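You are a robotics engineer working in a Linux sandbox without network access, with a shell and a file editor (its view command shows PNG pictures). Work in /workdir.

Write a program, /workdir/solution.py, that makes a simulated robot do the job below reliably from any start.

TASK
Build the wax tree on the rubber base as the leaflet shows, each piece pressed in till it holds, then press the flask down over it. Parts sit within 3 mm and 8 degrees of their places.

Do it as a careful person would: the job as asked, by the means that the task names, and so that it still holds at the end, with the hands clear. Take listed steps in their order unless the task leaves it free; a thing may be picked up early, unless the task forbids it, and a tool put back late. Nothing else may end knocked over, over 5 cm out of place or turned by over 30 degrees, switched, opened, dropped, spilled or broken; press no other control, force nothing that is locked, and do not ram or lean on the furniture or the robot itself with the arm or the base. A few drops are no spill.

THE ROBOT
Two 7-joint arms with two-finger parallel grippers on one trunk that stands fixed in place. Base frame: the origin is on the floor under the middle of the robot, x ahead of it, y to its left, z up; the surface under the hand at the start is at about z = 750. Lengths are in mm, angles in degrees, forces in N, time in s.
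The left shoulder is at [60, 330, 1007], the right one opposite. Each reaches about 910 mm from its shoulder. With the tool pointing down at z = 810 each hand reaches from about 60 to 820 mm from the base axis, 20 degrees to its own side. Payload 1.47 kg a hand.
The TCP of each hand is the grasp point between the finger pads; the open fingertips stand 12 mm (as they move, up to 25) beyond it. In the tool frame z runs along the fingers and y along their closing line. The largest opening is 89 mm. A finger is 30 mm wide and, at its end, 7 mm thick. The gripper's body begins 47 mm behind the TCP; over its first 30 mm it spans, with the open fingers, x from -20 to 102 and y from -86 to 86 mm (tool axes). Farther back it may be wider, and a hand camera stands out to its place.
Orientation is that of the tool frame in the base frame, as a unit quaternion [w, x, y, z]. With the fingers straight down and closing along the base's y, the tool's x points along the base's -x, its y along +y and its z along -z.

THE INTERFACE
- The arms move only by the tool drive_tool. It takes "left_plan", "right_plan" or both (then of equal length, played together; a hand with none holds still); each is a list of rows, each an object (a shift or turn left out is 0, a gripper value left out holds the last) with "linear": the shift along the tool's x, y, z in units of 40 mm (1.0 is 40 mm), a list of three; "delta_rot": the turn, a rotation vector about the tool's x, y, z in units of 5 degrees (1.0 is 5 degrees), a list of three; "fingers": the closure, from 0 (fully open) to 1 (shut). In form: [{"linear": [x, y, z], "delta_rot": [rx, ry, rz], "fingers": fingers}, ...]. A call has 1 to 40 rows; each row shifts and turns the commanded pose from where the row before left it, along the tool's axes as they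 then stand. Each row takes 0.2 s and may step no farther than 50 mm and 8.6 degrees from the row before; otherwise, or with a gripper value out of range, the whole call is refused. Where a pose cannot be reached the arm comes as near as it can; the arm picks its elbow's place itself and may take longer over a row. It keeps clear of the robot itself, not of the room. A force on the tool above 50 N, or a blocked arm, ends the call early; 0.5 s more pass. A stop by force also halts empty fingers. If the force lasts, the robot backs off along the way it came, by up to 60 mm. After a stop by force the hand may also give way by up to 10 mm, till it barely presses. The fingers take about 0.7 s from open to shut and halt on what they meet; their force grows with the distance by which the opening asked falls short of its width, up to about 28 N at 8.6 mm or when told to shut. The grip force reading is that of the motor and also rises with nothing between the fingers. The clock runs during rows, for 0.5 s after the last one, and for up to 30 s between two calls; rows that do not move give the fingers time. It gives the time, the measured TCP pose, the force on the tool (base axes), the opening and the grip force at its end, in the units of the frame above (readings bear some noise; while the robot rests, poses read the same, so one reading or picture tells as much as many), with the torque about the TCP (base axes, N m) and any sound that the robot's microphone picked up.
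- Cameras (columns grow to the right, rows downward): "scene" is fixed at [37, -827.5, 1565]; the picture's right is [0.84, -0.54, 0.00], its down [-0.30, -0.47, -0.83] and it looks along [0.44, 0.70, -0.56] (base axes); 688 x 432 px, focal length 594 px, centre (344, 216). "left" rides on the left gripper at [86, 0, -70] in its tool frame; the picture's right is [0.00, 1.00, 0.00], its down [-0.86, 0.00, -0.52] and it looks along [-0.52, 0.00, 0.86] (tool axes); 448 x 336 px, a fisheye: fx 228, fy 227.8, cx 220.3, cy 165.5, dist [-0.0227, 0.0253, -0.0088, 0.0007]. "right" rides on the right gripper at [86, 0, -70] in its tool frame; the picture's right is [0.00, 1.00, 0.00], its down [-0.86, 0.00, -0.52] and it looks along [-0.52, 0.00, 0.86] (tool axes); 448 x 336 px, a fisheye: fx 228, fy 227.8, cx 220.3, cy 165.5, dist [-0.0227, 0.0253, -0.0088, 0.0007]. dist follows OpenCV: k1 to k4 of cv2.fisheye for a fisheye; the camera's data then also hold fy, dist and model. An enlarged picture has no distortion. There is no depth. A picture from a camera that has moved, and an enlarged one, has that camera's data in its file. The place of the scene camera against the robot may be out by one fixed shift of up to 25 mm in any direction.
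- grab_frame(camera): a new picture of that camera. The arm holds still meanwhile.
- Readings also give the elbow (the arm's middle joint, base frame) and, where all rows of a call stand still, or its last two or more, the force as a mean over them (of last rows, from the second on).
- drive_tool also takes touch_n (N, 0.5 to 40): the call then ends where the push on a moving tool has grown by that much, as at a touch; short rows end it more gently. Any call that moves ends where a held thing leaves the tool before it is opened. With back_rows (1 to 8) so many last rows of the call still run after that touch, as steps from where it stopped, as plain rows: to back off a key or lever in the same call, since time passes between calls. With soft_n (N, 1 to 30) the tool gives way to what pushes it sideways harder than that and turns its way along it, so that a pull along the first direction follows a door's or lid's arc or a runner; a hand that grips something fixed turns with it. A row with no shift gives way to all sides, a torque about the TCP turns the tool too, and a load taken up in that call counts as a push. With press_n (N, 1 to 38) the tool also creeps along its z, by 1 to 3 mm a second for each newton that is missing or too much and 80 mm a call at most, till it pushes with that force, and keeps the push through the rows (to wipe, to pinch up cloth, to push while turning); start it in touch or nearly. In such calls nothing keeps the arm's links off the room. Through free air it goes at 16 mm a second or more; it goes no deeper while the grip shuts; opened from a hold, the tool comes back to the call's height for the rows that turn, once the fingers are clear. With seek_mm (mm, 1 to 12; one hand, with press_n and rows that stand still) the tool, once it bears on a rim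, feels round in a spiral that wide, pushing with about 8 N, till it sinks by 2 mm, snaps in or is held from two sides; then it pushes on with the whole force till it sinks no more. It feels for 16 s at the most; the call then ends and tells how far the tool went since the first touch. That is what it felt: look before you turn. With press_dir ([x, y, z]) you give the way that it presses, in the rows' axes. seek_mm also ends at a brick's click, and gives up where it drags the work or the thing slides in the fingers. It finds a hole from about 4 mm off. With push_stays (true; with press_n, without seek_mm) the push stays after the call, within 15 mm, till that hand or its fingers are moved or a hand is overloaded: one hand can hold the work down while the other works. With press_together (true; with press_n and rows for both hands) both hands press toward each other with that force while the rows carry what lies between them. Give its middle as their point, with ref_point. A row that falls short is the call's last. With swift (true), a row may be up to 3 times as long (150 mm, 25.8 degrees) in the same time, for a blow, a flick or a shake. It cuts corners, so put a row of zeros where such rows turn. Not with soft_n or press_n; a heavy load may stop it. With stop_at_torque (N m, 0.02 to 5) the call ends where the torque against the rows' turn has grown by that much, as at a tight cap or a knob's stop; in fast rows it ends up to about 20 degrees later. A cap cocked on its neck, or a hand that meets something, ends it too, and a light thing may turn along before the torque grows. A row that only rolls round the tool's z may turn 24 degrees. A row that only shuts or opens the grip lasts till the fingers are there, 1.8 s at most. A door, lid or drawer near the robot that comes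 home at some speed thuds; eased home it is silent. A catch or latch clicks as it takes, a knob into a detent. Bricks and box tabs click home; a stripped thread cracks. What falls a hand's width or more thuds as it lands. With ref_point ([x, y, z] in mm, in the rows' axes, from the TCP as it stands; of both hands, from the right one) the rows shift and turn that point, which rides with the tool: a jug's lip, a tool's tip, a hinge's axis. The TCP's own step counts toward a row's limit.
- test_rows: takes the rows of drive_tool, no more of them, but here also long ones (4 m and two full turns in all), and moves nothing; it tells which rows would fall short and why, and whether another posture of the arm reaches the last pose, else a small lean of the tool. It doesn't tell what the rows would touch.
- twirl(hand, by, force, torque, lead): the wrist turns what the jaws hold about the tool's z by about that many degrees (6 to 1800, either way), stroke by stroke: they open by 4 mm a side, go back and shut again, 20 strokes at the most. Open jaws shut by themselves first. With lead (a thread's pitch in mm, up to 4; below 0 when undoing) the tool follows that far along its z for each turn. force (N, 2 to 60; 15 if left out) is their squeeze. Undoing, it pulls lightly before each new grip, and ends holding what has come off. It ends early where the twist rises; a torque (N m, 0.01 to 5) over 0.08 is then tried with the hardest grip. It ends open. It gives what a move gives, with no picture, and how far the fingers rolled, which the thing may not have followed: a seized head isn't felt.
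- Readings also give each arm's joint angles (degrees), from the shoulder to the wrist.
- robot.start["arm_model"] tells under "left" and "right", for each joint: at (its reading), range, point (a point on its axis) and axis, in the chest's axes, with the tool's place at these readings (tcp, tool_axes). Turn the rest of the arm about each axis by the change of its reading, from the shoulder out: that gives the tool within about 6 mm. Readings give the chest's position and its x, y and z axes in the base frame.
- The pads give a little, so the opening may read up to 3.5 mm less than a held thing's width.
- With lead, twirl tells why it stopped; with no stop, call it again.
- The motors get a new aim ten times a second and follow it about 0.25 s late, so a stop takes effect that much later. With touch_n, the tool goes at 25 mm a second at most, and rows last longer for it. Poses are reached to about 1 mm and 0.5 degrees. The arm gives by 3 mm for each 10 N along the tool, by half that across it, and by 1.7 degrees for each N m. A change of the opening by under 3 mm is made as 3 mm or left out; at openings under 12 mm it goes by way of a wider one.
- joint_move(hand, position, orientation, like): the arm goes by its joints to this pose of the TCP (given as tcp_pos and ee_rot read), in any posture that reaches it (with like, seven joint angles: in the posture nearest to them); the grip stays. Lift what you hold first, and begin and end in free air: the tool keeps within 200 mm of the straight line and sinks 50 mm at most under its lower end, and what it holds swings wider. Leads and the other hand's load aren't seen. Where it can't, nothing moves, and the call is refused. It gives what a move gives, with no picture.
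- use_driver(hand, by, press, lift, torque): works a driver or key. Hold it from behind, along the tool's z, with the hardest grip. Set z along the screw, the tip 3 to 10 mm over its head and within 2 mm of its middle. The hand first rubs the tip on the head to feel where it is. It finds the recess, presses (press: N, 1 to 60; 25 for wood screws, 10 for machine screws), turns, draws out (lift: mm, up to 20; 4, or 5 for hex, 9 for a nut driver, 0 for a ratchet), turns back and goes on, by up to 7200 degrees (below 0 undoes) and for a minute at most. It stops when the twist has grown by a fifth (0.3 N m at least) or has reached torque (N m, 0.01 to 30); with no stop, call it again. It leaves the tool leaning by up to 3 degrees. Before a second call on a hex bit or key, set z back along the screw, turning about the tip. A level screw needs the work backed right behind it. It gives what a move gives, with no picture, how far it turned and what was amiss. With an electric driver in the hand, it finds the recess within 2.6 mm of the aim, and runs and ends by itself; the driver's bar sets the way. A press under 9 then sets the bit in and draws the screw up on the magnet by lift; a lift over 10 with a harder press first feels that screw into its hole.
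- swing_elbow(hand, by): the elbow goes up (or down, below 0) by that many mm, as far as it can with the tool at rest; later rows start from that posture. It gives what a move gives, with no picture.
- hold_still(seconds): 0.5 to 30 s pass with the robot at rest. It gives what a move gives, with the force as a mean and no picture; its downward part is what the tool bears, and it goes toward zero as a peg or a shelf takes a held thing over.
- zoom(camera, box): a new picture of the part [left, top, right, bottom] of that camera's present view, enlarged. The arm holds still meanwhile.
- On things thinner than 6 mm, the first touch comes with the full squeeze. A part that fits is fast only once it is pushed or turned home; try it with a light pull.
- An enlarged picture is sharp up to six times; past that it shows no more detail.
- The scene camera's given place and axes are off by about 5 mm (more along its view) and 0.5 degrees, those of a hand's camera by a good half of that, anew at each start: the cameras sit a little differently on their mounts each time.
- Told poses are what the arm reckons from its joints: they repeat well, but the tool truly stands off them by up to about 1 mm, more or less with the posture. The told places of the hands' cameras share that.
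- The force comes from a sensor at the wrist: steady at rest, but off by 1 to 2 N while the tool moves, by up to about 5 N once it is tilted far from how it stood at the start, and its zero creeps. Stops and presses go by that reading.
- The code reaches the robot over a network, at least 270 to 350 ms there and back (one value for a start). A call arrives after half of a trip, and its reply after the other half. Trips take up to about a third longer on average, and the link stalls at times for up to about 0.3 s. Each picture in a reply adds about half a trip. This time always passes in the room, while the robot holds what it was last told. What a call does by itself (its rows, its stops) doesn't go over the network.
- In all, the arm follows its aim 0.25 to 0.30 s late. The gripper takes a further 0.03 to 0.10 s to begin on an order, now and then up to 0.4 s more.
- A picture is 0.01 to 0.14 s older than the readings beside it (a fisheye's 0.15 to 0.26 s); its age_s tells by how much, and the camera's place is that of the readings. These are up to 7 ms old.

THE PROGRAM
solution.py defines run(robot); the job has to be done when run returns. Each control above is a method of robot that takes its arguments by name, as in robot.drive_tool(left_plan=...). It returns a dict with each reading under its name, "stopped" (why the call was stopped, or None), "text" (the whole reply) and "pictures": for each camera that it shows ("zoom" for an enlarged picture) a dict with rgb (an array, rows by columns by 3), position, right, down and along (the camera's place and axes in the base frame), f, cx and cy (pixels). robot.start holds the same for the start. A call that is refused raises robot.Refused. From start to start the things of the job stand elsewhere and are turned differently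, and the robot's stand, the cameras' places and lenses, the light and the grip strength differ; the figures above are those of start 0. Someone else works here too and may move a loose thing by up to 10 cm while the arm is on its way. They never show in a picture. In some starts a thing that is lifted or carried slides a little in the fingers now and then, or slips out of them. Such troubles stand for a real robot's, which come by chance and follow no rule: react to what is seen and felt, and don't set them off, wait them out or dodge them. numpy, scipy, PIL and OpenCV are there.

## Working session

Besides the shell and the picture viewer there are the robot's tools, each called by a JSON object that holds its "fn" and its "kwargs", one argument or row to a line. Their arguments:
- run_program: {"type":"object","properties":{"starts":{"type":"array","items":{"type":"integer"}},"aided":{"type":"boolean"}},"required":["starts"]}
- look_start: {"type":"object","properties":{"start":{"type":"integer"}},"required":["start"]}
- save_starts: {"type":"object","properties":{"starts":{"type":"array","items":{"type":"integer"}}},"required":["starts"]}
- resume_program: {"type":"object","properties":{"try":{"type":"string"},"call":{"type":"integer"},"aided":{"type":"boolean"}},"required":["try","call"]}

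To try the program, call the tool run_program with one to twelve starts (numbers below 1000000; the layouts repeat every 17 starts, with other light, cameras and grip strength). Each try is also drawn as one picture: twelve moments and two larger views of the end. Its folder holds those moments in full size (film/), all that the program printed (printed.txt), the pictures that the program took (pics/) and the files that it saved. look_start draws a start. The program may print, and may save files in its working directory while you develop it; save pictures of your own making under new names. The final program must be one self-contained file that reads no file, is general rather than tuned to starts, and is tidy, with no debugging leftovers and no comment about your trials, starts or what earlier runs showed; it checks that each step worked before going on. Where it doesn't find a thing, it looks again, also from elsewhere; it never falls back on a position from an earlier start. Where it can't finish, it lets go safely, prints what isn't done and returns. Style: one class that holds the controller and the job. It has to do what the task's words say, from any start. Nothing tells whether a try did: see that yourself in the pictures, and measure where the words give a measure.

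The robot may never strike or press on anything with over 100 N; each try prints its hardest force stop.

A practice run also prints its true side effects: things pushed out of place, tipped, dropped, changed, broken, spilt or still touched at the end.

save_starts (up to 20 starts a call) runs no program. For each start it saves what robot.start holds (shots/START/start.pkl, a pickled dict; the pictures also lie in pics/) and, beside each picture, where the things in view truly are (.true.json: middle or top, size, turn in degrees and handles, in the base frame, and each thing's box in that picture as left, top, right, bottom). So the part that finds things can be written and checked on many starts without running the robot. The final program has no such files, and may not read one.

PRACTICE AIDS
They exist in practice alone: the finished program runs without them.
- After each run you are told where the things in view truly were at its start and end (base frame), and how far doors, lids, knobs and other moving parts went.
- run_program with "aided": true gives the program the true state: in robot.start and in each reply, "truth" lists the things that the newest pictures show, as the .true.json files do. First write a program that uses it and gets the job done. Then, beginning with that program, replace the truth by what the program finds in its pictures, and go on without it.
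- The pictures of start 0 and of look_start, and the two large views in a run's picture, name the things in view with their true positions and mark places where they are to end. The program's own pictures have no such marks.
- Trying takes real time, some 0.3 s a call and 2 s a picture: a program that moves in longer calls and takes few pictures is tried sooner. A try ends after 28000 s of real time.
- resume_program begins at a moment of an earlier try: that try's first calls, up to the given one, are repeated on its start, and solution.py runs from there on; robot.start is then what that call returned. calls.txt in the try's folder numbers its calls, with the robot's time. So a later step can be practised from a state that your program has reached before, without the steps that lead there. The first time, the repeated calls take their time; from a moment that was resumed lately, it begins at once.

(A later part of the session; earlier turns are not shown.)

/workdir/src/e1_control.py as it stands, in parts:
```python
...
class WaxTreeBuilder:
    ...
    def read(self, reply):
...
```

View /workdir/v/m.jpg

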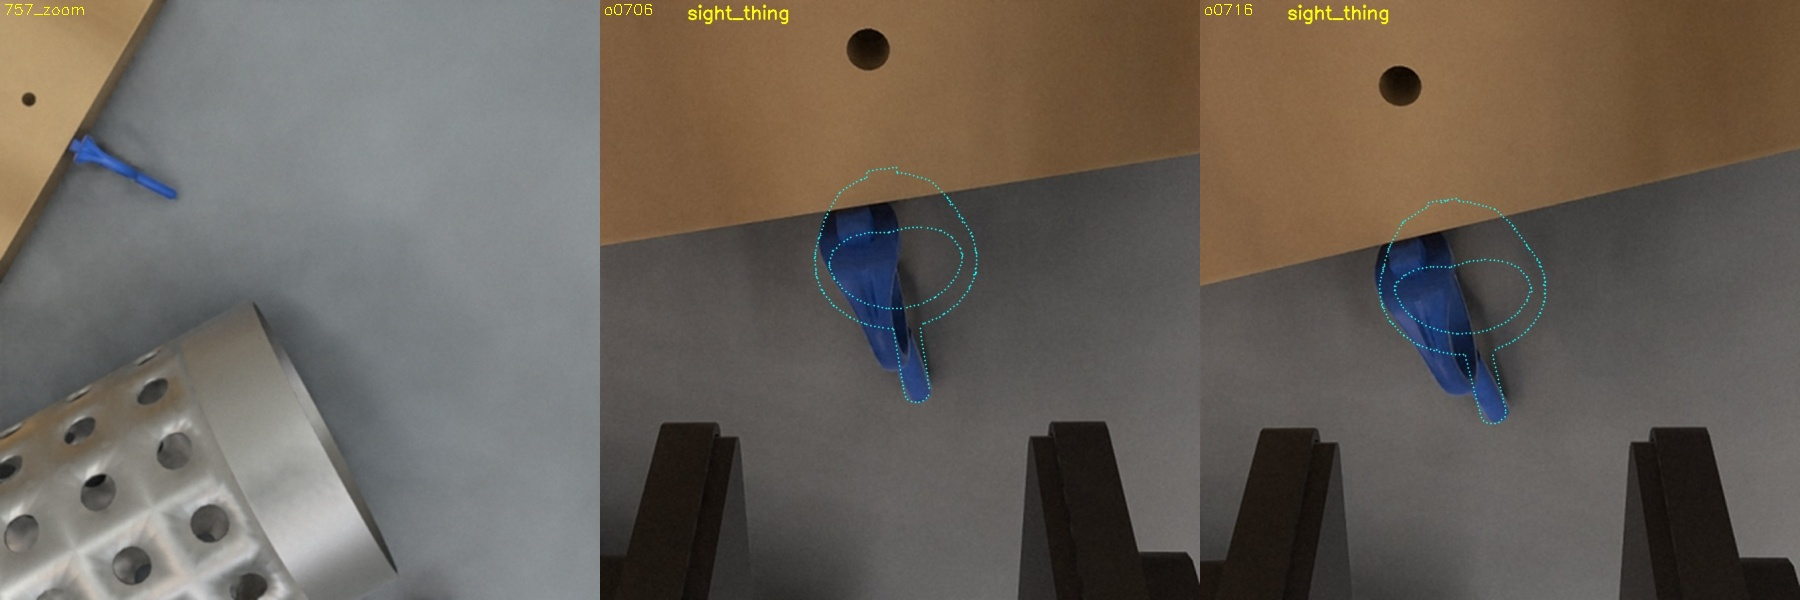

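```bash
cd /workdir; awk -F'[][ ]' '$2>=490 && $2<=680' runs/029_start27/log.txt | grep -v "touch\|=== \|tree_stays\|lift True" | cut -c1-175
```

```text
[490 941]  fit sight_thing | m0.81 n472 s338 -1.4 0.9 0.1 0.0 -0.0 1.9 | m0.82 n201 s146 -0.8 0.6 -0.2 -1.0 0.8 3.3
[490 941] move True l [708.4  79.1 883.6] o16.6 F[-0.3 -0.4 -0.2] (42s)
[498 955] locate  signet [595.3 188.3 754. ] tilt 83 s0.86 m1.00 (6s)
[498 955] route  signet seat 9 grasps left room 3.5 1.1 ease 23 z[ 0.1 -1.  -0.1] take[ 49  37 -38 107  31  45 124] put[  -1   59    0   71   88   79 -129] (3s)
[503 966]   fit sight_thing | m0.99 n284 s278 0.6 -1.1 -1.0 -1.3 -1.7 0.2
[505 970]   fit sight_thing | m1.00 n273 s273 0.4 -0.3 -0.9 -0.1 -0.1 -0.1
[507 974]   lower True l [591.5 191.9 774.8] o27.4 F[-0.3 -0.3  0.2] (1s)
[508 976]  pick True l [591.6 191.9 775. ] o20.0 F[-0.1 -0.1  0.2] (8s)
[510 978]   fit examine | m0.75 n255 s160 -0.6 0.0 1.0 0.2 -0.1 0.2
[517 1002]   watch None watching eye [-111.4 -193.2   93.5] (3s)
[519 1002]   fit sight_up | m0.76 n1051 s684 -0.1 -0.8 0.0 -0.0 -0.0 -0.1 | m0.70 n288 s207 -0.9 0.1 0.9 -0.7 -1.4 0.4
[522 1006]   fit sight_up | m0.71 n1294 s772 0.4 -0.1 -0.0 -0.0 -0.0 -0.1 | m0.73 n383 s292 -0.1 0.2 0.6 -0.5 -0.1 0.6
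[525 1009]   fit sight_up | m0.69 n1365 s748 0.0 -0.2 -0.0 -0.0 -0.0 0.0 | m0.72 n415 s318 -0.2 0.0 0.1 0.1 -0.1 -0.0
[528 1012]   fit sight_up | m0.68 n1379 s754 -0.2 0.2 -0.0 -0.0 -0.0 -0.0 | m0.72 n411 s312 -0.0 -0.0 -0.0 -0.1 -0.1 0.3
[530 1018]   lower False l [739.9 116.3 867.6] o20.0 F[-0.3 -0.2 -0.3] tip[27.   1.1 91.4] (2s)
[532 1018]   fit sight_up | m0.60 n1674 s723 0.1 -0.1 -0.0 -0.0 -0.1 0.3 | m0.79 n359 s282 -0.0 -0.1 0.1 0.8 0.6 -0.4
[532 1018]   sits True l [740.2 116.2 867.8] o20.0 F[-0.3 -0.2 -0.3] tip[27.2  0.5 91.6] (0s)
[532 1018]  insert True l [740.2 116.2 867.8] o20.0 F[-0.3 -0.2 -0.3] (32s)
[535 1023]  fit sight_thing | m0.77 n561 s370 0.2 -0.1 0.0 0.0 -0.0 -0.0 | m0.98 n169 s164 -0.1 -0.2 0.0 2.2 0.6 -3.1
[535 1023] move True l [734.9 145.8 870.2] o24.1 F[-0.3 -0.3 -0.3] (45s)
[535 1023] locate  signet [743.7  93.8 859.3] tilt 0 s0.00 m0.98 (0s)
[535 1023] route  signet home 9 grasps left room 2.5 1.7 ease 17 z[ 0.1 -0.2 -1. ] take[  -3   52   43   66  -46   63 -131] put[ 15  48   0  60  12  61 124] (0s)
[544 1041]   fit sight_thing | m0.71 n855 s480 -0.9 0.4 -0.0 -0.0 -0.0 -0.6 | m0.94 n118 s108 -0.9 0.3 -0.1 -0.2 0.8 -0.3
[546 1044]   fit sight_thing | m0.71 n841 s474 0.3 0.3 -0.1 -0.0 0.0 0.0 | m0.98 n118 s115 -0.1 0.4 -0.1 -0.2 0.8 0.3
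[548 1048]  pick True l [738.4  93.4 893.1] o9.2 F[-0.3 -0.4 -0.2] (10s)
[548 1048]  twist False l [738.4  93.4 893.1] o9.2 F[-0.3 -0.4 -0.2] (0s)
[555 1073]   watch None watching eye [-143.6 -249.8  120.4] (3s)
[557 1073]   fit sight_up | m0.73 n1791 s1078 0.6 0.3 -0.3 -0.0 0.0 -0.4 | m0.31 n219 s81 0.4 0.1 -1.7 -0.1 -3.3 0.1
[557 1073]   GRIP True m0.31 [-0.1  2.2 -1.1 -2.4 -2.6  1. ]
[560 1081]   fit sight_up | m0.70 n1956 s1089 -0.2 0.0 -0.3 -0.1 0.0 -0.2 | m0.67 n276 s195 0.1 0.0 0.3 -0.3 0.2 0.1
[563 1084]   fit sight_up | m0.69 n2026 s1070 -0.1 -0.2 -0.2 -0.1 0.1 -0.0 | m0.69 n299 s209 -0.2 -0.0 -0.1 -0.3 0.3 0.1
[565 1092]   lower False l [742.4  95.  892.9] o9.2 F[-0.2  0.3  2.4] tip[26.5 -1.3 91.5] (2s)
[567 1092]   fit sight_up | m0.57 n2494 s956 0.4 -0.0 -0.2 0.1 0.3 -0.2 | m0.74 n252 s189 0.1 -0.0 0.2 -0.2 -0.1 0.1
[567 1092]   sits True l [742.9  95.2 893. ] o9.2 F[-0.2  0.3  2.4] tip[26.5 -0.6 91.5] (0s)
[567 1092]  insert True l [742.9  95.2 893. ] o9.2 F[-0.2  0.3  2.4] (33s)
[568 1096]   push True l [745.2  94.9 889.8] o9.2 F[ 0.6  0.8 16. ] tip[29.3 -2.5 88.4] 16 N (3s)
[569 1099]   push True l [747.2  94.2 888.8] o9.2 F[ 1.6  1.2 23.6] tip[31.2 -4.3 87.4] 24 N (2s)
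[570 1102]   push True l [749.8  94.1 887.4] o9.2 F[ 1.6  1.5 34. ] tip[33.9 -5.8 86.1] 34 N (2s)
[570 1102]  press !! False l [749.8  94.1 887.4] o9.2 F[ 1.6  1.5 34. ] (7s)
[573 1106]  fit sight_thing | m0.68 n836 s432 -0.5 0.9 -0.3 -0.0 0.0 -3.5 | m0.79 n115 s79 -0.2 0.4 -0.3 -1.7 2.4 1.7
[573 1106] move !! False l [740.6 101.6 881.8] o13.7 F[-0.2 -0.2 -0.4] (56s)
[573 1106] recover None l [740.6 101.6 881.8] o13.7 F[-0.2 -0.2 -0.4] (0s)
[573 1106] locate  signet [743.4  93.2 859. ] tilt 0 s0.00 m0.79 (0s)
[573 1106] route  signet home 9 grasps left room 1.3 1.7 ease 19 z[ 0.1 -0.2 -1. ] take[ 15  48   0  61  12  60 -53] put[ 14  49   0  58  13  63 -59] (0s)
[581 1124]   fit sight_thing | m0.81 n975 s692 0.5 -0.1 -0.1 -0.0 -0.0 -0.9 | m0.85 n116 s90 -0.7 0.8 0.1 -0.4 -1.8 -0.4
[583 1127]   fit sight_thing | m0.78 n781 s528 0.1 0.1 -0.1 0.0 0.0 -0.3 | m0.93 n108 s96 -0.3 0.2 0.1 -1.5 -2.5 -2.7
[585 1131]  pick True l [742.4  96.6 892.5] o9.2 F[-0.1 -0.2 -0.3] (11s)
[586 1132]  twist True l [742.6  96.6 892.5] o9.2 F[-0.3 -0.2 -0.2] (1s)
[587 1135]   push True l [746.6  97.2 890.4] o9.2 F[ 0.6  1.  15.8] tip[31.9 -0.7 88.6] 16 N (2s)
[588 1138]   push True l [749.9  97.5 888.7] o9.2 F[ 2.2  1.3 23.3] tip[35.9 -1.8 86.9] 24 N (2s)
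[589 1141]    !! stopped drive_tool stopped in row 10 (left hand): the arm was blocked (hand on something outside); the commanded pose is now the measured one
[589 1141]   push !! False l [751.2  97.  872.3] o8.9 F[-2.6 -0.5  5.1] tip[37.1 -3.  70.6] 34 N (3s)
[589 1141]  press !! False l [751.2  97.  872.3] o8.9 F[-2.6 -0.5  5.1] (7s)
[592 1146]  fit sight_thing | m0.17 n827 s-204 -0.1 0.1 -0.0 0.0 0.0 0.5 | m0.38 n63 s4 0.5 -0.8 -0.1 2.7 2.2 1.5
[592 1146] move !! False l [748.  106.1 898.1] o14.1 F[-0.4 -0.3 -0.2] (21s)
[592 1146] recover None l [748.  106.1 898.1] o14.1 F[-0.4 -0.3 -0.2] (0s)
[598 1156] locate  signet [ 510.9 -160.5  753.7] tilt 84 s0.90 m1.00 (4s)
[598 1156] route  signet seat 14 grasps left room 1.0 5.2 ease 23 z[ 0.1 -1.  -0.1] take[46 53  0 68  0 57 54] put[  -1   53    0   75   86   82 -104] (2s)
[605 1172]   fit sight_thing | m0.98 n283 s276 -1.3 0.2 -1.1 0.2 1.7 -0.6
[607 1175]   fit sight_thing | m0.99 n273 s270 -0.8 -0.2 -0.7 0.1 -0.1 0.1
[609 1180]   lower True l [ 521.9 -160.5  774.9] o27.4 F[-0.3  0.1  0.2] (1s)
[610 1181]  pick True l [ 521.9 -160.6  775.1] o20.0 F[-0.1 -0.5  0.2] (9s)
[612 1183]   fit examine | m0.91 n240 s208 -0.9 -0.0 0.5 3.4 -0.2 0.6
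[619 1196]  search_tree True  (14s)
[627 1222]   watch None watching eye [-287.1    0.7  120.5] (4s)
[629 1222]   fit sight_up | m0.75 n414 s294 -0.0 -0.9 -0.0 -0.0 0.0 -1.8 | m0.72 n177 s111 -0.4 0.1 -0.3 3.1 3.3 -0.9
[632 1226]   fit sight_up | m0.72 n598 s390 -0.2 -0.3 -0.0 -0.1 0.0 -0.1 | m0.67 n226 s130 -0.2 0.0 0.2 0.1 -0.2 -0.1
[635 1228]   fit sight_up | m0.70 n679 s421 -0.2 0.1 -0.0 -0.1 0.0 0.0 | m0.68 n252 s146 -0.1 0.0 0.2 -0.6 -0.4 0.2
[637 1235]   lower False l [726.4 101.1 906.7] o20.0 F[-0.2 -0.2 -0.4] tip[ -0.1   0.1 124.3] (2s)
[639 1235]   fit sight_up | m0.63 n1005 s588 0.2 -0.2 -0.0 -0.0 -0.0 0.2 | m0.67 n221 s110 -0.3 -0.1 0.3 0.7 -0.8 0.6
[639 1235]   sits True l [727.  101.2 907. ] o20.0 F[-0.2 -0.2 -0.4] tip[  0.7   0.4 124.2] (0s)
[639 1235]  insert True l [727.  101.2 907. ] o20.0 F[-0.2 -0.2 -0.4] (24s)
[642 1240]  fit sight_thing | m0.83 n290 s216 -0.1 0.3 -0.1 -0.0 -0.0 0.8 | m0.98 n169 s164 0.0 0.4 -0.4 -1.8 -1.1 -2.6
[642 1240] move True l [728.7 131.3 908.9] o24.1 F[-0.1 -0.3 -0.4] (56s)
[642 1240] locate  signet [722.5  80.  890.9] tilt 0 s0.00 m0.98 (0s)
[642 1240] route  signet home 9 grasps left room 2.5 1.7 ease 16 z[ 0.1 -0.2 -1. ] take[22 38  0 73 -7 54 28] put[ 15  51   0  56  12  64 -58] (0s)
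[650 1257]   fit sight_thing | m0.84 n955 s730 -0.5 0.9 0.0 0.0 -0.0 -0.2 | m0.96 n116 s108 -0.5 1.1 0.0 -2.1 0.1 -1.7
[652 1260]   fit sight_thing | m0.81 n820 s589 -0.1 -0.2 0.1 0.0 -0.0 -0.0 | m0.95 n117 s108 0.1 0.2 -0.1 -2.0 1.0 -1.2
[654 1264]  pick True l [716.5  80.8 924.8] o9.2 F[-0.2 -0.2 -0.1] (10s)
[659 1281]   heard: snap  [('heard', 'snap')]
[659 1281]  insert !! False l [747.4  94.1 929.5] o9.2 F[-0.6 -0.1  0.8] (7s)
[666 1301]   watch None watching eye [-203.2 -202.8  120.6] (5s)
[668 1301]   fit sight_up | m0.69 n1329 s760 1.4 0.0 0.1 0.0 0.2 -0.5 | m0.41 n229 s112 -1.4 -0.0 0.5 -0.1 0.4 -0.2
[668 1301]   GRIP True m0.41 [-1.2  0.   0.6 -0.1  0.4 -0.2]
[669 1309]  insert !! False l [747.4  92.7 927.6] o9.2 F[-0.1  0.  -0.2] (23s)
[677 1324]   !! stopped drive_tool stopped in row 1 (left hand): the held thing left the tool; the commanded pose is now the measured one
[677 1324]   heard: thud  [('heard', 'thud')]
[677 1324]  insert !! False l [ 649.7  118.8 1006.1] o0.0 F[-0.2 -0.3 -0.4] (4s)
[677 1324]  lift !! False l [ 649.7  118.8 1006.1] o0.0 F[-0.2 -0.3 -0.4] (0s)
[677 1324] move !! False l [ 649.7  118.8 1006.1] o0.0 F[-0.2 -0.3 -0.4] (51s)
[679 1327] recover None l [ 646.7  126.1 1035.2] o14.1 F[-0.1 -0.2 -0.3] (1s)
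```

```bash
cd /workdir; cat > pushes.py <<'E'
import re,sys,glob,numpy as np
np.set_printoptions(precision=1,suppress=True,linewidth=200)
def vec(s): return np.array([float(x) for x in re.findall(r'-?\d+\.?\d*',s)])
for run in sys.argv[1:]:
    L2={}
    for l in open(f'runs/{run}/log2.txt'):
        m=re.match(r'(\d+) \S+ [lr] \[(.*?)\] o(\S+) F\[(.*?)\] M\[(.*?)\] ?(\d*)',l)
        if m: L2[int(m[1])]=(vec(m[2]),vec(m[4]),vec(m[5]),m[6])
    part=None; snaps=set()
    lines=open(f'runs/{run}/log.txt').read().split('\n')
    for l in lines:
        if 'heard: snap' in l: snaps.add(int(l[1:].split()[0]))
    for l in lines:
        if '=== part' in l: part=l.split('part')[1]
        if ' route ' in l and ' z[' in l: z=l[l.find(' z['):l.find('] take')+1]
        if ' push ' in l:
            n=int(l[1:].split()[0]); k=n
            while L2.get(k,(0,0,0,''))[3] or k not in L2: k-=1
            if n not in snaps or k!=n-1 or '-a' in sys.argv[0]: print(run[-2:],n,part,z,L2[n][3],'SNAP' if n in snaps else '    ','at',L2[k][0],'d',L2[n][0]-L2[k][0],'F',L2[n][1]-L2[k][1],'M',(L2[n][2]-L2[k][2])*100)
E
python3 pushes.py $(cd runs; ls -d 028* 029*) | cut -c1-170
```

```text
19 149  2 red tier  z[-0. -0. -1.] 16      at [749.4 254.1 836.2] d [ 0.9 -0.2 -0.4] F [-4.1  0.4 13.9] M [ 8. 26.  0.]
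19 150  2 red tier  z[-0. -0. -1.] 24 SNAP at [749.4 254.1 836.2] d [ 1.9  0.1 -1.4] F [-7.   1.2 21.9] M [19. 32.  1.]
19 191  3 band  z[ 0.1 -0.2 -1. ] 16 SNAP at [771.8 273.7 840.3] d [ 2.1 -0.1 -3.1] F [-4.   0.2 13.8] M [-6. 22. -7.]
19 232  4 band  z[ 0. -0. -1.] 16 SNAP at [744.2 286.9 841. ] d [ 2.   1.3 -2.6] F [-3.8  1.7 13.4] M [ -9.  19. -13.]
19 273  5 band  z[ 0.1 -0.2 -1. ] 16 SNAP at [770.5 236.7 848.2] d [ 2.9 -0.6 -3.4] F [-2.1 -0.7 15.1] M [ 0. 17.  4.]
19 314  6 band  z[-0.  0. -1.] 16 SNAP at [725.4 260.2 841.5] d [ 0.7  0.1 -2.6] F [-7.9  0.7 14.5] M [ 7. 29. -1.]
19 355  7 band  z[ 0. -0. -1.] 16 SNAP at [744.  225.4 840.2] d [ 1.3 -1.  -2.6] F [-3.3 -0.9 12.5] M [10. 14. 10.]
19 397  8 yellow tier  z[ 0.2 -0.2 -1. ] 16      at [750.5 258.3 882.6] d [ 2.2 -0.2 -1. ] F [-2.8  0.1 15.2] M [-7.  7.  0.]
19 398  8 yellow tier  z[ 0.2 -0.2 -1. ] 24 SNAP at [750.5 258.3 882.6] d [ 4.  -1.1 -2.2] F [-4.2 -1.  22.9] M [-24.  13.  -1.]
19 808  15 flask  z[ 0.2  0.1 -1. ] 16      at [755.1 257.3 924.9] d [-0.3  1.7 -0.5] F [-3.8  2.2 14.4] M [ 7. 26.  6.]
19 809  15 flask  z[ 0.2  0.1 -1. ] 24      at [755.1 257.3 924.9] d [-0.4  5.6 -6.5] F [-1.6  0.2  1.6] M [2. 7. 0.]
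19 810  15 flask  z[ 0.2  0.1 -1. ] 34      at [755.1 257.3 924.9] d [-1.5  6.5 -4.4] F [-0.3  0.8 -0.7] M [-9.  0.  0.]
19 829  15 flask  z[ 0.2  0.1 -1. ] 16      at [755.6 256.5 925.1] d [ 0.1  1.8 -0.5] F [-3.8  1.5 15.2] M [14. 31. -2.]
19 830  15 flask  z[ 0.2  0.1 -1. ] 24 SNAP at [755.6 256.5 925.1] d [-2.4  5.7 -6.9] F [-3.1 -0.1  2.4] M [ 9. 19.  4.]
20 208  2 red tier  z[-0. -0. -1.] 16      at [656.  166.  835.8] d [ 0.7 -0.4 -0.6] F [-4.   1.6 13.7] M [11. 25.  0.]
20 209  2 red tier  z[-0. -0. -1.] 24 SNAP at [656.  166.  835.8] d [ 1.3 -0.7 -1.5] F [-6.   2.6 21.1] M [18. 33.  1.]
20 275  3 band  z[-0.  0. -1.] 16 SNAP at [682.5 156.  840.9] d [ 1.4 -0.8 -2.9] F [-3.5  1.2 11.7] M [ 9. 22.  0.]
20 419  5 band  z[ 0. -0. -1.] 16 SNAP at [656.4 133.2 841. ] d [ 2.1 -1.6 -4.1] F [-3.6  0.3 13.1] M [20. 14. 13.]
20 473  6 band  z[-0. -0. -1.] 16 SNAP at [644.7 190.6 841.4] d [ 1.2  0.6 -1.8] F [-5.   2.4 12. ] M [ 0. 21. -9.]
20 601  8 yellow tier  z[-0.  0. -1.] 16      at [660.4 165.4 884. ] d [ 2.6 -0.7 -1.4] F [-3.   1.  15.9] M [11. 23. -1.]
20 602  8 yellow tier  z[-0.  0. -1.] 24 SNAP at [660.4 165.4 884. ] d [ 4.1 -0.9 -2.8] F [-4.2  1.7 24.5] M [19. 34.  0.]
20 672  9 signet  z[ 0. -0. -1.] 16 SNAP at [686.1 151.3 894.5] d [ 3.7 -2.1 -3. ] F [ 0.6 -0.2 12.9] M [ 8.  2. -1.]
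22 126  2 red tier  z[ 0.2 -0.1 -1. ] 16      at [684.2 181.9 836.1] d [ 1.1 -0.5 -0.3] F [-5.   0.5 13.4] M [ 1. 18. -1.]
22 127  2 red tier  z[ 0.2 -0.1 -1. ] 24 SNAP at [684.2 181.9 836.1] d [ 2.2 -1.  -1.6] F [-7.   1.1 21.3] M [-1. 19. -1.]
22 168  3 band  z[-0. -0. -1.] 16 SNAP at [717.2 182.7 841.5] d [ 1.4 -0.4 -3. ] F [-3.3  0.9 12. ] M [10. 19. -3.]
22 228  4 band  z[ 0.  0. -1.] 16 SNAP at [697.  206.4 840.8] d [ 2.1  0.4 -2.5] F [-2.4  1.5 12. ] M [ -8.  18. -10.]
22 269  5 band  z[-0.  0. -1.] 16 SNAP at [698.7 148.7 840. ] d [ 1.7 -0.5 -2.3] F [-2.5 -0.3 11.6] M [15. 12.  9.]
22 323  6 band  z[ 0.  0. -1.] 16 SNAP at [667.6 196.8 840.9] d [ 0.8  0.6 -1.7] F [-4.8  1.4 11.3] M [ 5. 10. -6.]
22 364  7 band  z[-0.  0. -1.] 16 SNAP at [670.1 157.7 840.3] d [ 0.6 -1.2 -2. ] F [-4.6  0.7 12. ] M [ 6. 17. 12.]
22 408  8 yellow tier  z[-0.  0. -1.] 16      at [692.1 179.6 882.1] d [ 2.1  0.  -0.9] F [-2.7  0.8 15.4] M [10. 18. -1.]
22 409  8 yellow tier  z[-0.  0. -1.] 24 SNAP at [692.1 179.6 882.1] d [ 3.  -0.8 -1.8] F [-4.   1.5 23.7] M [13. 27. -2.]
22 483  9 signet  z[ 0. -0. -1.] 16 SNAP at [719.7 179.  894.4] d [ 3.4 -0.3 -2.8] F [ 1.5  0.3 12.7] M [ 7.  6. -2.]
23 137  2 red tier  z[ 0.  0. -1.] 16      at [588.3 127.6 837.4] d [ 1.3 -0.4 -0.5] F [-4.4  1.6 11.4] M [ 8. 24. -1.]
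23 138  2 red tier  z[ 0.  0. -1.] 24 SNAP at [588.3 127.6 837.4] d [ 2.  -0.7 -1.5] F [-6.6  3.  20.3] M [19. 33. -1.]
23 246  3 band  z[-0.  0. -1.] 16 SNAP at [616.8 122.5 841. ] d [ 1.8 -1.2 -2.9] F [-3.1  1.8 11.1] M [14. 22. -1.]
23 287  4 band  z[ 0.  -0.3 -1. ] 16 SNAP at [598.1 159.9 839.3] d [ 2.3  0.2 -2.8] F [-3.   1.8 14.3] M [-17.  21. -13.]
23 328  5 band  z[ 0.   0.3 -1. ] 16 SNAP at [597.   92.7 838.6] d [ 1.3 -1.  -2.7] F [-1.9  1.4 12.2] M [27.  5.  5.]
23 621  8 yellow tier  z[-0. -0. -1.] 16 SNAP at [590.8 128.5 883.2] d [ 1.5 -1.  -2. ] F [-2.7  1.4 13.9] M [ 8. 19.  1.]
24 180  2 red tier  z[-0. -0. -1.] 16      at [597.2 196.5 837.5] d [ 1.4 -0.7 -0.6] F [-6.3  1.9 15.6] M [10. 28.  1.]
24 181  2 red tier  z[-0. -0. -1.] 24 SNAP at [597.2 196.5 837.5] d [ 1.8 -1.  -1.6] F [-8.   2.8 22.7] M [13. 39.  0.]
24 221  3 band  z[-0. -0. -1.] 16 SNAP at [625.6 198.3 839.8] d [ 1.8 -0.1 -2.9] F [-3.4  0.3 12.3] M [ 4. 21. -3.]
24 267  4 band  z[-0. -0. -1.] 16 SNAP at [606.5 228.6 840.3] d [ 1.8  0.4 -2.3] F [-2.4  1.7 12.7] M [-14.  16.  -9.]
24 313  5 band  z[ 0. -0. -1.] 16 SNAP at [607.1 168.  840.8] d [ 1.8 -0.8 -2.7] F [-3.3  1.  12.3] M [14. 16.  9.]
24 353  6 band  z[-0. -0. -1.] 16 SNAP at [577.7 218.6 839.3] d [ 0.3  1.  -2.2] F [-4.5  1.7 10.8] M [ 1. 10. -8.]
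24 393  7 band  z[-0. -0. -1.] 16 SNAP at [578.  177.9 841.3] d [ 1.  -1.9 -2.4] F [-4.4  0.3 12.8] M [ 9. 10. 10.]
24 434  8 yellow tier  z[-0.  0. -1.] 16      at [599.9 195.5 882.8] d [ 2.7 -1.  -0.9] F [-3.3  0.6 16.5] M [ 8. 23.  0.]
24 435  8 yellow tier  z[-0.  0. -1.] 24 SNAP at [599.9 195.5 882.8] d [ 3.5 -1.2 -2. ] F [-4.4  1.1 23.3] M [11. 30.  1.]
25 139  2 red tier  z[-0.  0. -1.] 16      at [671.7  96.3 834.8] d [ 1.  -0.7 -0.5] F [-4.9  1.9 14.7] M [15. 27.  0.]
25 140  2 red tier  z[-0.  0. -1.] 24 SNAP at [671.7  96.3 834.8] d [ 1.4 -1.1 -1.6] F [-6.9  3.  21.4] M [17. 38.  0.]
25 181  3 band  z[-0. -0. -1.] 16 SNAP at [699.4  93.  840.1] d [ 1.8 -0.3 -2.7] F [-2.   0.9 12.3] M [10. 28. -2.]
25 227  4 band  z[-0. -0. -1.] 16 SNAP at [683.  123.7 840.3] d [ 1.9  0.3 -2.5] F [-3.3  1.9 13.9] M [-11.  21. -13.]
25 267  5 band  z[ 0.  0. -1.] 16 SNAP at [678.9  64.1 841.5] d [ 2.5 -1.1 -2.7] F [-3.6  0.4 14.5] M [27. 18. 11.]
25 307  6 band  z[ 0. -0. -1.] 16 SNAP at [653.4 114.2 841.8] d [ 0.9  0.4 -2.1] F [-6.9  3.7 15.1] M [14. 31. -4.]
25 347  7 band  z[-0.  0. -1.] 16 SNAP at [651.   74.1 840.1] d [ 1.3 -2.3 -2.3] F [-4.2  0.4 13.1] M [14.  5. 10.]
25 388  8 yellow tier  z[ 0.  0. -1.] 16      at [673.8  94.4 883.3] d [ 2.2 -0.7 -0.3] F [-2.2  1.7 15.2] M [13. 12.  1.]
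25 389  8 yellow tier  z[ 0.  0. -1.] 24 SNAP at [673.8  94.4 883.3] d [ 4.  -0.8 -1.7] F [-2.3  2.  23.7] M [25. 13.  1.]
25 507  9 signet  z[-0.  0. -1.] 16 SNAP at [701.7  97.1 894.2] d [ 2.8 -0.7 -2.9] F [ 1.3  0.5 12.1] M [ 4.  9. -1.]
26 161  2 red tier  z[ 0.  0. -1.] 16      at [593.7 126.2 835.7] d [ 1.4 -0.2 -0.3] F [-4.7  1.3 14.2] M [12. 25.  0.]
26 162  2 red tier  z[ 0.  0. -1.] 24 SNAP at [593.7 126.2 835.7] d [ 2.2 -0.3 -1.8] F [-6.4  3.4 21.5] M [24. 24.  1.]
26 208  3 band  z[-0. -0. -1.] 16 SNAP at [622.3 126.  841.2] d [ 1.7 -0.5 -3.2] F [-1.7  1.7 14. ] M [ 8. 20. -4.]
26 248  4 band  z[ 0. -0. -1.] 16 SNAP at [605.1 154.2 841.2] d [ 2.   0.4 -2.6] F [-2.5  1.5 11.6] M [-3. 14. -8.]
26 288  5 band  z[-0.  0. -1.] 16 SNAP at [601.7  96.6 840.4] d [ 1.9 -0.8 -2.9] F [-3.7  1.1 12.6] M [20. 15. 10.]
26 328  6 band  z[ 0. -0. -1.] 16 SNAP at [575.8 149.3 840.8] d [ 1.1  0.7 -2.2] F [-6.9  3.9 15.1] M [ 6. 19. -9.]
26 368  7 band  z[-0. -0. -1.] 16 SNAP at [573.1 104.9 839.4] d [ 1.1 -1.7 -2.2] F [-4.3  0.3 12.4] M [17.  9. 12.]
26 409  8 yellow tier  z[-0.  0. -1.] 16      at [597.6 125.2 882.7] d [ 2.2 -1.4 -0.8] F [-2.8  0.7 15.8] M [ 9. 20. -1.]
26 410  8 yellow tier  z[-0.  0. -1.] 24 SNAP at [597.6 125.2 882.7] d [ 3.8 -2.8 -1.9] F [-4.3  0.4 23.7] M [-3. 30. -2.]
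27 177  2 red tier  z[ 0.1  0.2 -1. ] 16      at [714.1  81.1 834.1] d [ 0.7 -0.6 -0.4] F [-4.3  2.  12.6] M [12. 21.  2.]
27 178  2 red tier  z[ 0.1  0.2 -1. ] 24 SNAP at [714.1  81.1 834.1] d [ 1.1 -0.9 -1.4] F [-7.3  3.4 20.9] M [21. 35.  2.]
27 221  3 band  z[ 0.1 -0.2 -1. ] 16 SNAP at [742.5  97.5 839.4] d [ 1.7 -0.5 -2.8] F [-2.7  1.6 12. ] M [-3. 22. -8.]
27 264  4 band  z[ 0. -0. -1.] 16 SNAP at [716.7 114.9 840.3] d [ 1.9  1.  -2.2] F [-3.7  3.7 12.9] M [ -2.  14. -13.]
27 304  5 band  z[ 0.1 -0.2 -1. ] 16 SNAP at [735.3  62.1 847. ] d [ 1.5 -0.8 -3.1] F [-2.5  0.4 14.2] M [12. 16.  4.]
27 388  6 band  z[ 0.2 -0.5 -0.9] 16 SNAP at [691.  100.4 837.8] d [ 0.6  0.2 -1.8] F [-7.1  2.4 12.2] M [ 0. 20. -4.]
27 486  8 yellow tier  z[ 0.2  0.1 -1. ] 16      at [715.   81.  880.8] d [ 2.7 -0.5 -0.9] F [-2.9  1.2 16.6] M [10. 11.  1.]
27 487  8 yellow tier  z[ 0.2  0.1 -1. ] 24 SNAP at [715.   81.  880.8] d [ 4.4 -0.4 -2.1] F [-3.3  2.3 24.3] M [23.  6.  2.]
27 568  9 signet  z[ 0.1 -0.2 -1. ] 16      at [742.4  95.  892.9] d [ 2.8 -0.1 -3.1] F [ 0.8  0.5 13.6] M [-3.  0. -1.]
27 569  9 signet  z[ 0.1 -0.2 -1. ] 24      at [742.4  95.  892.9] d [ 4.8 -0.8 -4.1] F [ 1.8  0.9 21.2] M [-6.  1. -2.]
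27 570  9 signet  z[ 0.1 -0.2 -1. ] 34      at [742.4  95.  892.9] d [ 7.4 -0.9 -5.5] F [ 1.8  1.2 31.6] M [-13.  23.  -2.]
27 587  9 signet  z[ 0.1 -0.2 -1. ] 16      at [742.6  96.6 892.5] d [ 4.   0.6 -2.1] F [ 0.9  1.2 16. ] M [ 2. -4.  0.]
27 588  9 signet  z[ 0.1 -0.2 -1. ] 24      at [742.6  96.6 892.5] d [ 7.3  0.9 -3.8] F [ 2.5  1.5 23.5] M [  2. -10.   0.]
27 589  9 signet  z[ 0.1 -0.2 -1. ] 34      at [742.6  96.6 892.5] d [  8.6   0.4 -20.2] F [-2.3 -0.3  5.3] M [ 3.  8. -1.]
28 170  2 red tier  z[-0. -0. -1.] 16      at [564.9 231.  835.7] d [ 0.8 -0.1 -0.1] F [-4.   0.9 13.1] M [ 1. 25.  0.]
28 171  2 red tier  z[-0. -0. -1.] 24 SNAP at [564.9 231.  835.7] d [ 1.6 -0.2 -1.3] F [-7.1  1.9 21.4] M [ 8. 38. -1.]
28 211  3 band  z[ 0. -0. -1.] 16 SNAP at [593.3 230.8 840.3] d [ 1.4 -0.1 -2.9] F [-3.   0.9 12.2] M [-4. 24.  0.]
28 251  4 band  z[-0. -0. -1.] 16 SNAP at [574.6 260.4 840.7] d [ 1.6 -0.1 -2.4] F [-2.9  1.  11.4] M [ -8.  15. -10.]
28 291  5 band  z[ 0.  0. -1.] 16 SNAP at [575.4 207.1 840.6] d [ 1.6 -0.6 -2.6] F [-2.6  0.5 12.5] M [14. 17.  6.]
28 331  6 band  z[ 0. -0. -1.] 16 SNAP at [544.8 249.6 841.3] d [ 0.4  0.4 -2.1] F [-5.6  2.1 13.4] M [ 6. 17. -6.]
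28 374  7 band  z[-0.  0. -1.] 16 SNAP at [545.6 210.8 839.7] d [ 0.7 -1.2 -2. ] F [-4.5 -0.3 11.4] M [17. 17. 11.]
28 418  8 yellow tier  z[-0.  0. -1.] 16      at [568.2 231.4 883.1] d [ 2.2 -0.4 -1. ] F [-3.1  0.9 16.2] M [ 7. 22. -2.]
28 419  8 yellow tier  z[-0.  0. -1.] 24 SNAP at [568.2 231.4 883.1] d [ 3.4 -0.9 -2. ] F [-4.7  1.2 23.9] M [11. 34. -2.]
28 486  9 signet  z[ 0.  0. -1.] 16 SNAP at [597.6 230.6 894. ] d [ 3.5 -0.2 -3.3] F [ 0.9  0.6 11.8] M [-3. -2. -1.]
28 858  15 flask  z[-0. -0. -1.] 16      at [569.9 231.9 926.3] d [ 0.   0.9 -1.2] F [-5.6  1.4 14.3] M [15. 48. -1.]
28 859  15 flask  z[-0. -0. -1.] 24 SNAP at [569.9 231.9 926.3] d [ 1.3  0.5 -3.9] F [-7.6  1.3 23. ] M [18. 64.  0.]
29 127  2 red tier  z[-0. -0. -1.] 16      at [623.1  89.6 835.6] d [ 1.2 -0.9 -0.6] F [-3.6  2.3 14.6] M [10. 19.  1.]
29 128  2 red tier  z[-0. -0. -1.] 24 SNAP at [623.1  89.6 835.6] d [ 2.2 -0.9 -1.6] F [-6.   3.8 21.8] M [17. 24.  1.]
29 168  3 band  z[-0.  0. -1.] 16 SNAP at [651.6  89.3 840.5] d [ 1.5  0.  -3. ] F [-1.7  1.6 14.2] M [10. 15. -5.]
29 208  4 band  z[-0.  0. -1.] 16 SNAP at [633.  119.1 841. ] d [ 2.2  0.4 -2.9] F [-3.3  3.7 14.8] M [ -3.  18. -12.]
29 248  5 band  z[-0. -0. -1.] 16 SNAP at [630.9  57.6 840.1] d [ 1.8 -1.  -2.8] F [-3.5  1.7 13. ] M [10. 14. 11.]
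29 291  6 band  z[-0. -0. -1.] 16 SNAP at [604.4 108.2 841.8] d [ 0.7  0.6 -2.5] F [-6.6  4.  15.1] M [11. 26. -6.]
29 331  7 band  z[-0.  0. -1.] 16 SNAP at [603.1  70.4 841.2] d [ 0.4 -2.4 -2.6] F [-3.5  0.5 13.1] M [14. 15. 11.]
29 382  8 yellow tier  z[-0. -0. -1.] 16      at [626.   88.5 882.5] d [ 2.7 -1.2 -1. ] F [-2.6  1.1 15.8] M [10. 19. -1.]
29 383  8 yellow tier  z[-0. -0. -1.] 24 SNAP at [626.   88.5 882.5] d [ 4.  -1.7 -1.9] F [-4.3  2.  24.5] M [17. 34. -1.]
29 454  9 signet  z[-0.  0. -1.] 16 SNAP at [656.6  87.2 893.8] d [ 3.3 -0.6 -2.9] F [ 1.2  0.2 13.1] M [ 7.  2. -2.]
29 790  15 flask  z[-0. -0. -1.] 16      at [629.3  86.8 925.5] d [ 1.9  1.4 -1. ] F [-3.2  4.6 16.1] M [34. 18. -5.]
29 791  15 flask  z[-0. -0. -1.] 24 SNAP at [629.3  86.8 925.5] d [ 1.6 -0.6 -5. ] F [-3.3  3.6 23. ] M [ 36.  29. -20.]
```

```bash
cd /workdir; wc -l src/*.py; cat src/e1_control.py
```

```text
   75 src/a_geo.py
   94 src/b_shapes.py
  209 src/c_vision.py
  230 src/c_vision2.py
  163 src/d_arm.py
  116 src/d_grasp.py
  164 src/e1_control.py
  171 src/e2_map.py
  193 src/e3_plan.py
  264 src/e4_handle.py
  108 src/e5_job.py
 1787 total
# ---------------------------------------------------------------- the controller and the job

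BUILD_ORDER = ['base', 'stem', 'red tier', *['band'] * 5, 'yellow tier', *['signet'] * 5, 'dome', 'flask']
CUPS = [apply(turn(Z, yaw), CUP_CIRCLE * X) + (CUP_HEIGHT - PEG_DEPTH) * Z for yaw in (0, 72, -72, 144, -144)]
# For each part the earlier one that bears it, and its place on that.
SEATS = [None, (0, 7.5 * Z), (0, 37.5 * Z), *((2, cup) for cup in CUPS), (2, 46.4 * Z), *((8, cup) for cup in CUPS),
         (8, (46.2 - PEG_DEPTH) * Z), (0, 8 * Z)]
# How far each kind of part goes into its seat.
DEPTHS = {'stem': 16.5, 'red tier': 10, 'yellow tier': 10, 'flask': 13, **dict.fromkeys(RINGS, PEG_DEPTH)}
# How far above its seat a part stands before it is pressed in.
LOOSE = 1.5
# How far above a seat's mouth a part is lined up with it.
HOVER = 2.5
# The opening at which both fingertips stand on the flask's rim.
STRADDLE = 76.0
CRUISE_HEIGHT = TABLE + 215
LOOK_HEIGHT = TABLE + 320
SURVEY_HEIGHT = TABLE + 330
# Camera places (x, y) and elevations from which the whole table shows.
SURVEY = {'right': [(620, -180, 87), (450, -180, 105)],
          'left': [(620, 90, 87), (450, 90, 105), (450, 360, 105), (620, 360, 87)]}
SURVEY_OFFSETS = [(0, 0, 0), (45, -70, -30), (-40, 70, -30)]
# Where on the table both hands work with ease.
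WORK_SPOT = (500, 100)
DOWNWARD = np.array([turn(Z, yaw) @ turn(X, 180) for yaw in range(0, 360, 45)])
ATTEMPTS = 14
TOUCH = 3.0
SEATING = 5.0
PRESSES = (16, 24, 34)
TREE_MATCH = 0.4
LEAST_EASE = 2.0
LEAST_ROOM = 0.4
LEAST_SCORE = {'black': 0.3, 'red': 0.25, 'yellow': 0.22, 'green': 0.25, 'blue': 0.1, 'pink': 0.25, 'grey': 0.35}


class WaxTreeBuilder:
    """Drives both arms, keeps track of what lies on the table, and does the job."""

    def __init__(self, robot):
        self.robot = robot
        self.hands = [Record(name=name, side=side, arm=read_arm(robot.start, name), lens=robot.start['pictures'][name], mount=np.eye(4),
                             balance=np.ones(3), calibrated=False, load=None, station=None)
                      for name, side in (('left', 1), ('right', -1))]
        self.wall = 480.0
        self.front = 620.0
        self.leaflet = None
        self.wood = np.zeros(MAP.shape[:2])
        self.things = []
        self.tree = None
        self.snags = []
        self.snapped = False
        self.random = np.random.default_rng(0)
        self.read(robot.start)

    # ------------------------------------------------------------ moving

    def other(self, hand):
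        return self.hands[hand is self.hands[0]]

    def read(self, reply):
        for hand in self.hands:
            if f'{hand.name}_tcp_pos' in reply:
                rotation = Rotation.from_quat(np.roll(reply[f'{hand.name}_ee_rot'], -1)).as_matrix()
                hand.pose = frame(rotation, reply[f'{hand.name}_tcp_pos'])
                hand.joints = np.array(reply[f'{hand.name}_joint angles'])
                hand.opening = reply[f'{hand.name}_opening']
                hand.force = np.array(reply[f'{hand.name}_contact_force'])
        self.snapped |= 'snap' in str(reply.get('heard'))
        return reply

    def drive(self, hand, rows, **options):
        return self.read(self.robot.drive_tool(**{f'{hand.name}_plan': rows}, **options))

    def glide(self, hand, *targets, step=35.0, **options):
        """Moves the tool along straight lines; tells whether it went all the way."""
        rows, pose = [], hand.pose
        for target in targets:
            change = difference(pose, target)
            count = int(max(np.linalg.norm(change[:3]) / step, np.linalg.norm(change[3:]) / 7)) + 1
            for _ in range(count):
                along, about = (change / count).reshape(2, 3) @ pose[:3, :3]
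                rows.append({'linear': (along / 40).tolist(), 'delta_rot': (about / 5).tolist()})
                pose = nudged(pose, change / count)
        rows.append({'linear': [0, 0, 0]})
        return not any(self.drive(hand, rows[first:first + 40], **options)['stopped'] for first in range(0, len(rows), 40))

    def set_opening(self, hand, opening):
        self.drive(hand, [{'fingers': float(np.clip(1 - opening / FULL_OPENING, 0, 1))}])

    def extremes(self, hand, pose):
        """The outermost points of the hand and its load at a tool pose."""
        points = hand_corners(pose[None], hand.opening)[0]
        return np.vstack([points, apply(pose @ hand.load.grip, hand.load.shape.points)]) if hand.load else points

    def gate(self, hand, pose):
        """A pose in free air over the given one, drawn in from the leaflet, the wall and the end of the reach."""
        outward = (pose[:3, 3] - 250 * pose[:3, 2] - hand.arm.points[0]) * [1, 1, 0]
        spot = pose[:3, 3] - unit(outward) * max(np.linalg.norm(outward) - 560, 0)
        spot[2] += max(CRUISE_HEIGHT - self.extremes(hand, pose)[:, 2].min(), 0)
        return frame(pose[:3, :3], np.minimum(spot, [self.front, self.wall - 140, np.inf]))

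    def swing(self, hand, target, joints, splits=3):
        """Goes by the joints to a pose in free air; by halves where the way would dip, stray or is refused."""
        like = solve_arm(hand.arm, target[None], [joints])[0][0]
        path = np.linspace(hand.joints, like, 11)
        tools = arm_chain(hand.arm, path)[2]
        points = np.vstack([self.extremes(hand, tool) for tool in tools])
        if not splits or (points[:, 2].min() > CRUISE_HEIGHT - 30 and np.all(points[:, :2] < [self.front + 110, self.wall - 20])):
            quaternion = np.roll(Rotation.from_matrix(target[:3, :3]).as_quat(), 1)
            try:
                return not self.read(self.robot.joint_move(hand=hand.name, position=target[:3, 3].tolist(),
                                                           orientation=quaternion.tolist(), like=like.tolist()))['stopped']
            except self.robot.Refused:
                if not splits:
                    return False
        return self.swing(hand, self.gate(hand, tools[5]), path[5], splits - 1) and self.swing(hand, target, like, splits - 1)

    def cruise(self, hand, target, joints=None):
        """Goes up and across to the gate of a pose, in the posture that leads down to those joint angles."""
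        if joints is None:
            joints = postures(hand.arm, target[None], self.wall)[0][0]
        leave, hand.station = self.gate(hand, hand.pose), None
        risen = np.abs(difference(hand.pose, leave)).max() < 5 or self.glide(hand, between(hand.pose, leave), leave)
        return risen and self.swing(hand, self.gate(hand, target), joints)

    def come_down(self, hand, target, **options):
        return self.glide(hand, between(target, hand.pose), target, **options)

    def travel(self, hand, target, joints=None):
        return self.cruise(hand, target, joints) and self.come_down(hand, target)

    def lower(self, hand, distance, step=0.7, force=TOUCH):
        """Lowers the hand gently by that far at the most; tells whether it touched something."""
        count = int(np.clip(np.ceil(distance / step), 1, 38))
        rows = [{'linear': (-hand.pose[2, :3] * distance / count / 40).tolist()}] * count
        return bool(self.drive(hand, rows, touch_n=force)['stopped'])

    def park(self, hand):
        """Takes a hand out of the way, after one that watches it."""
        if self.other(hand).station == 'watching':
            self.park(self.other(hand))
        place = shift((330, hand.side * 370, CRUISE_HEIGHT + 60)) @ turn(X, 180)
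        if hand.station != 'parked' and any(self.travel(hand, place) for _ in range(2)):
            hand.station = 'parked'

    # ------------------------------------------------------------ looking

    def look(self, hand, spot, size):
        """An enlarged picture, so many mm wide, round a spot."""
        lens = hand.lens
        local = apply(inverse(hand.pose @ CAMERA), spot)
        outward = np.radians(angle_between(local, Z)) * local[:2] / (np.linalg.norm(local[:2]) + 1e-9)
        half = np.clip(lens['f'] * np.arctan(size / 2 / np.linalg.norm(local)), 28, 160)
        middle = np.clip([lens['cx'], lens['cy']] + lens['f'] * outward, half, lens['rgb'].shape[1::-1] - half)
        box = np.int32(np.r_[middle - half, middle + half]).tolist()
        picture = self.robot.zoom(camera=hand.name, box=box)['pictures']['zoom']
        axes = Rotation.from_matrix(np.c_[picture['right'], picture['down'], picture['along']]).as_matrix()
        told = frame(axes, picture['position'])
        view = make_view(picture, told @ hand.mount, hand.balance)
        view.tool = hand.pose = told @ inverse(CAMERA)
        screen_off(view, hand_screens(view.tool, hand.opening, 6) + hand_screens(self.other(hand).pose, self.other(hand).opening))
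        if hand.load and hand.load.by_faces:
            view.screens += [(view.tool @ turn(Z, yaw), (-40, hand.opening / 2 - 0.7, 0), (40, hand.opening / 2 + 1, 40)) for yaw in (0, 180)]
        return view
```

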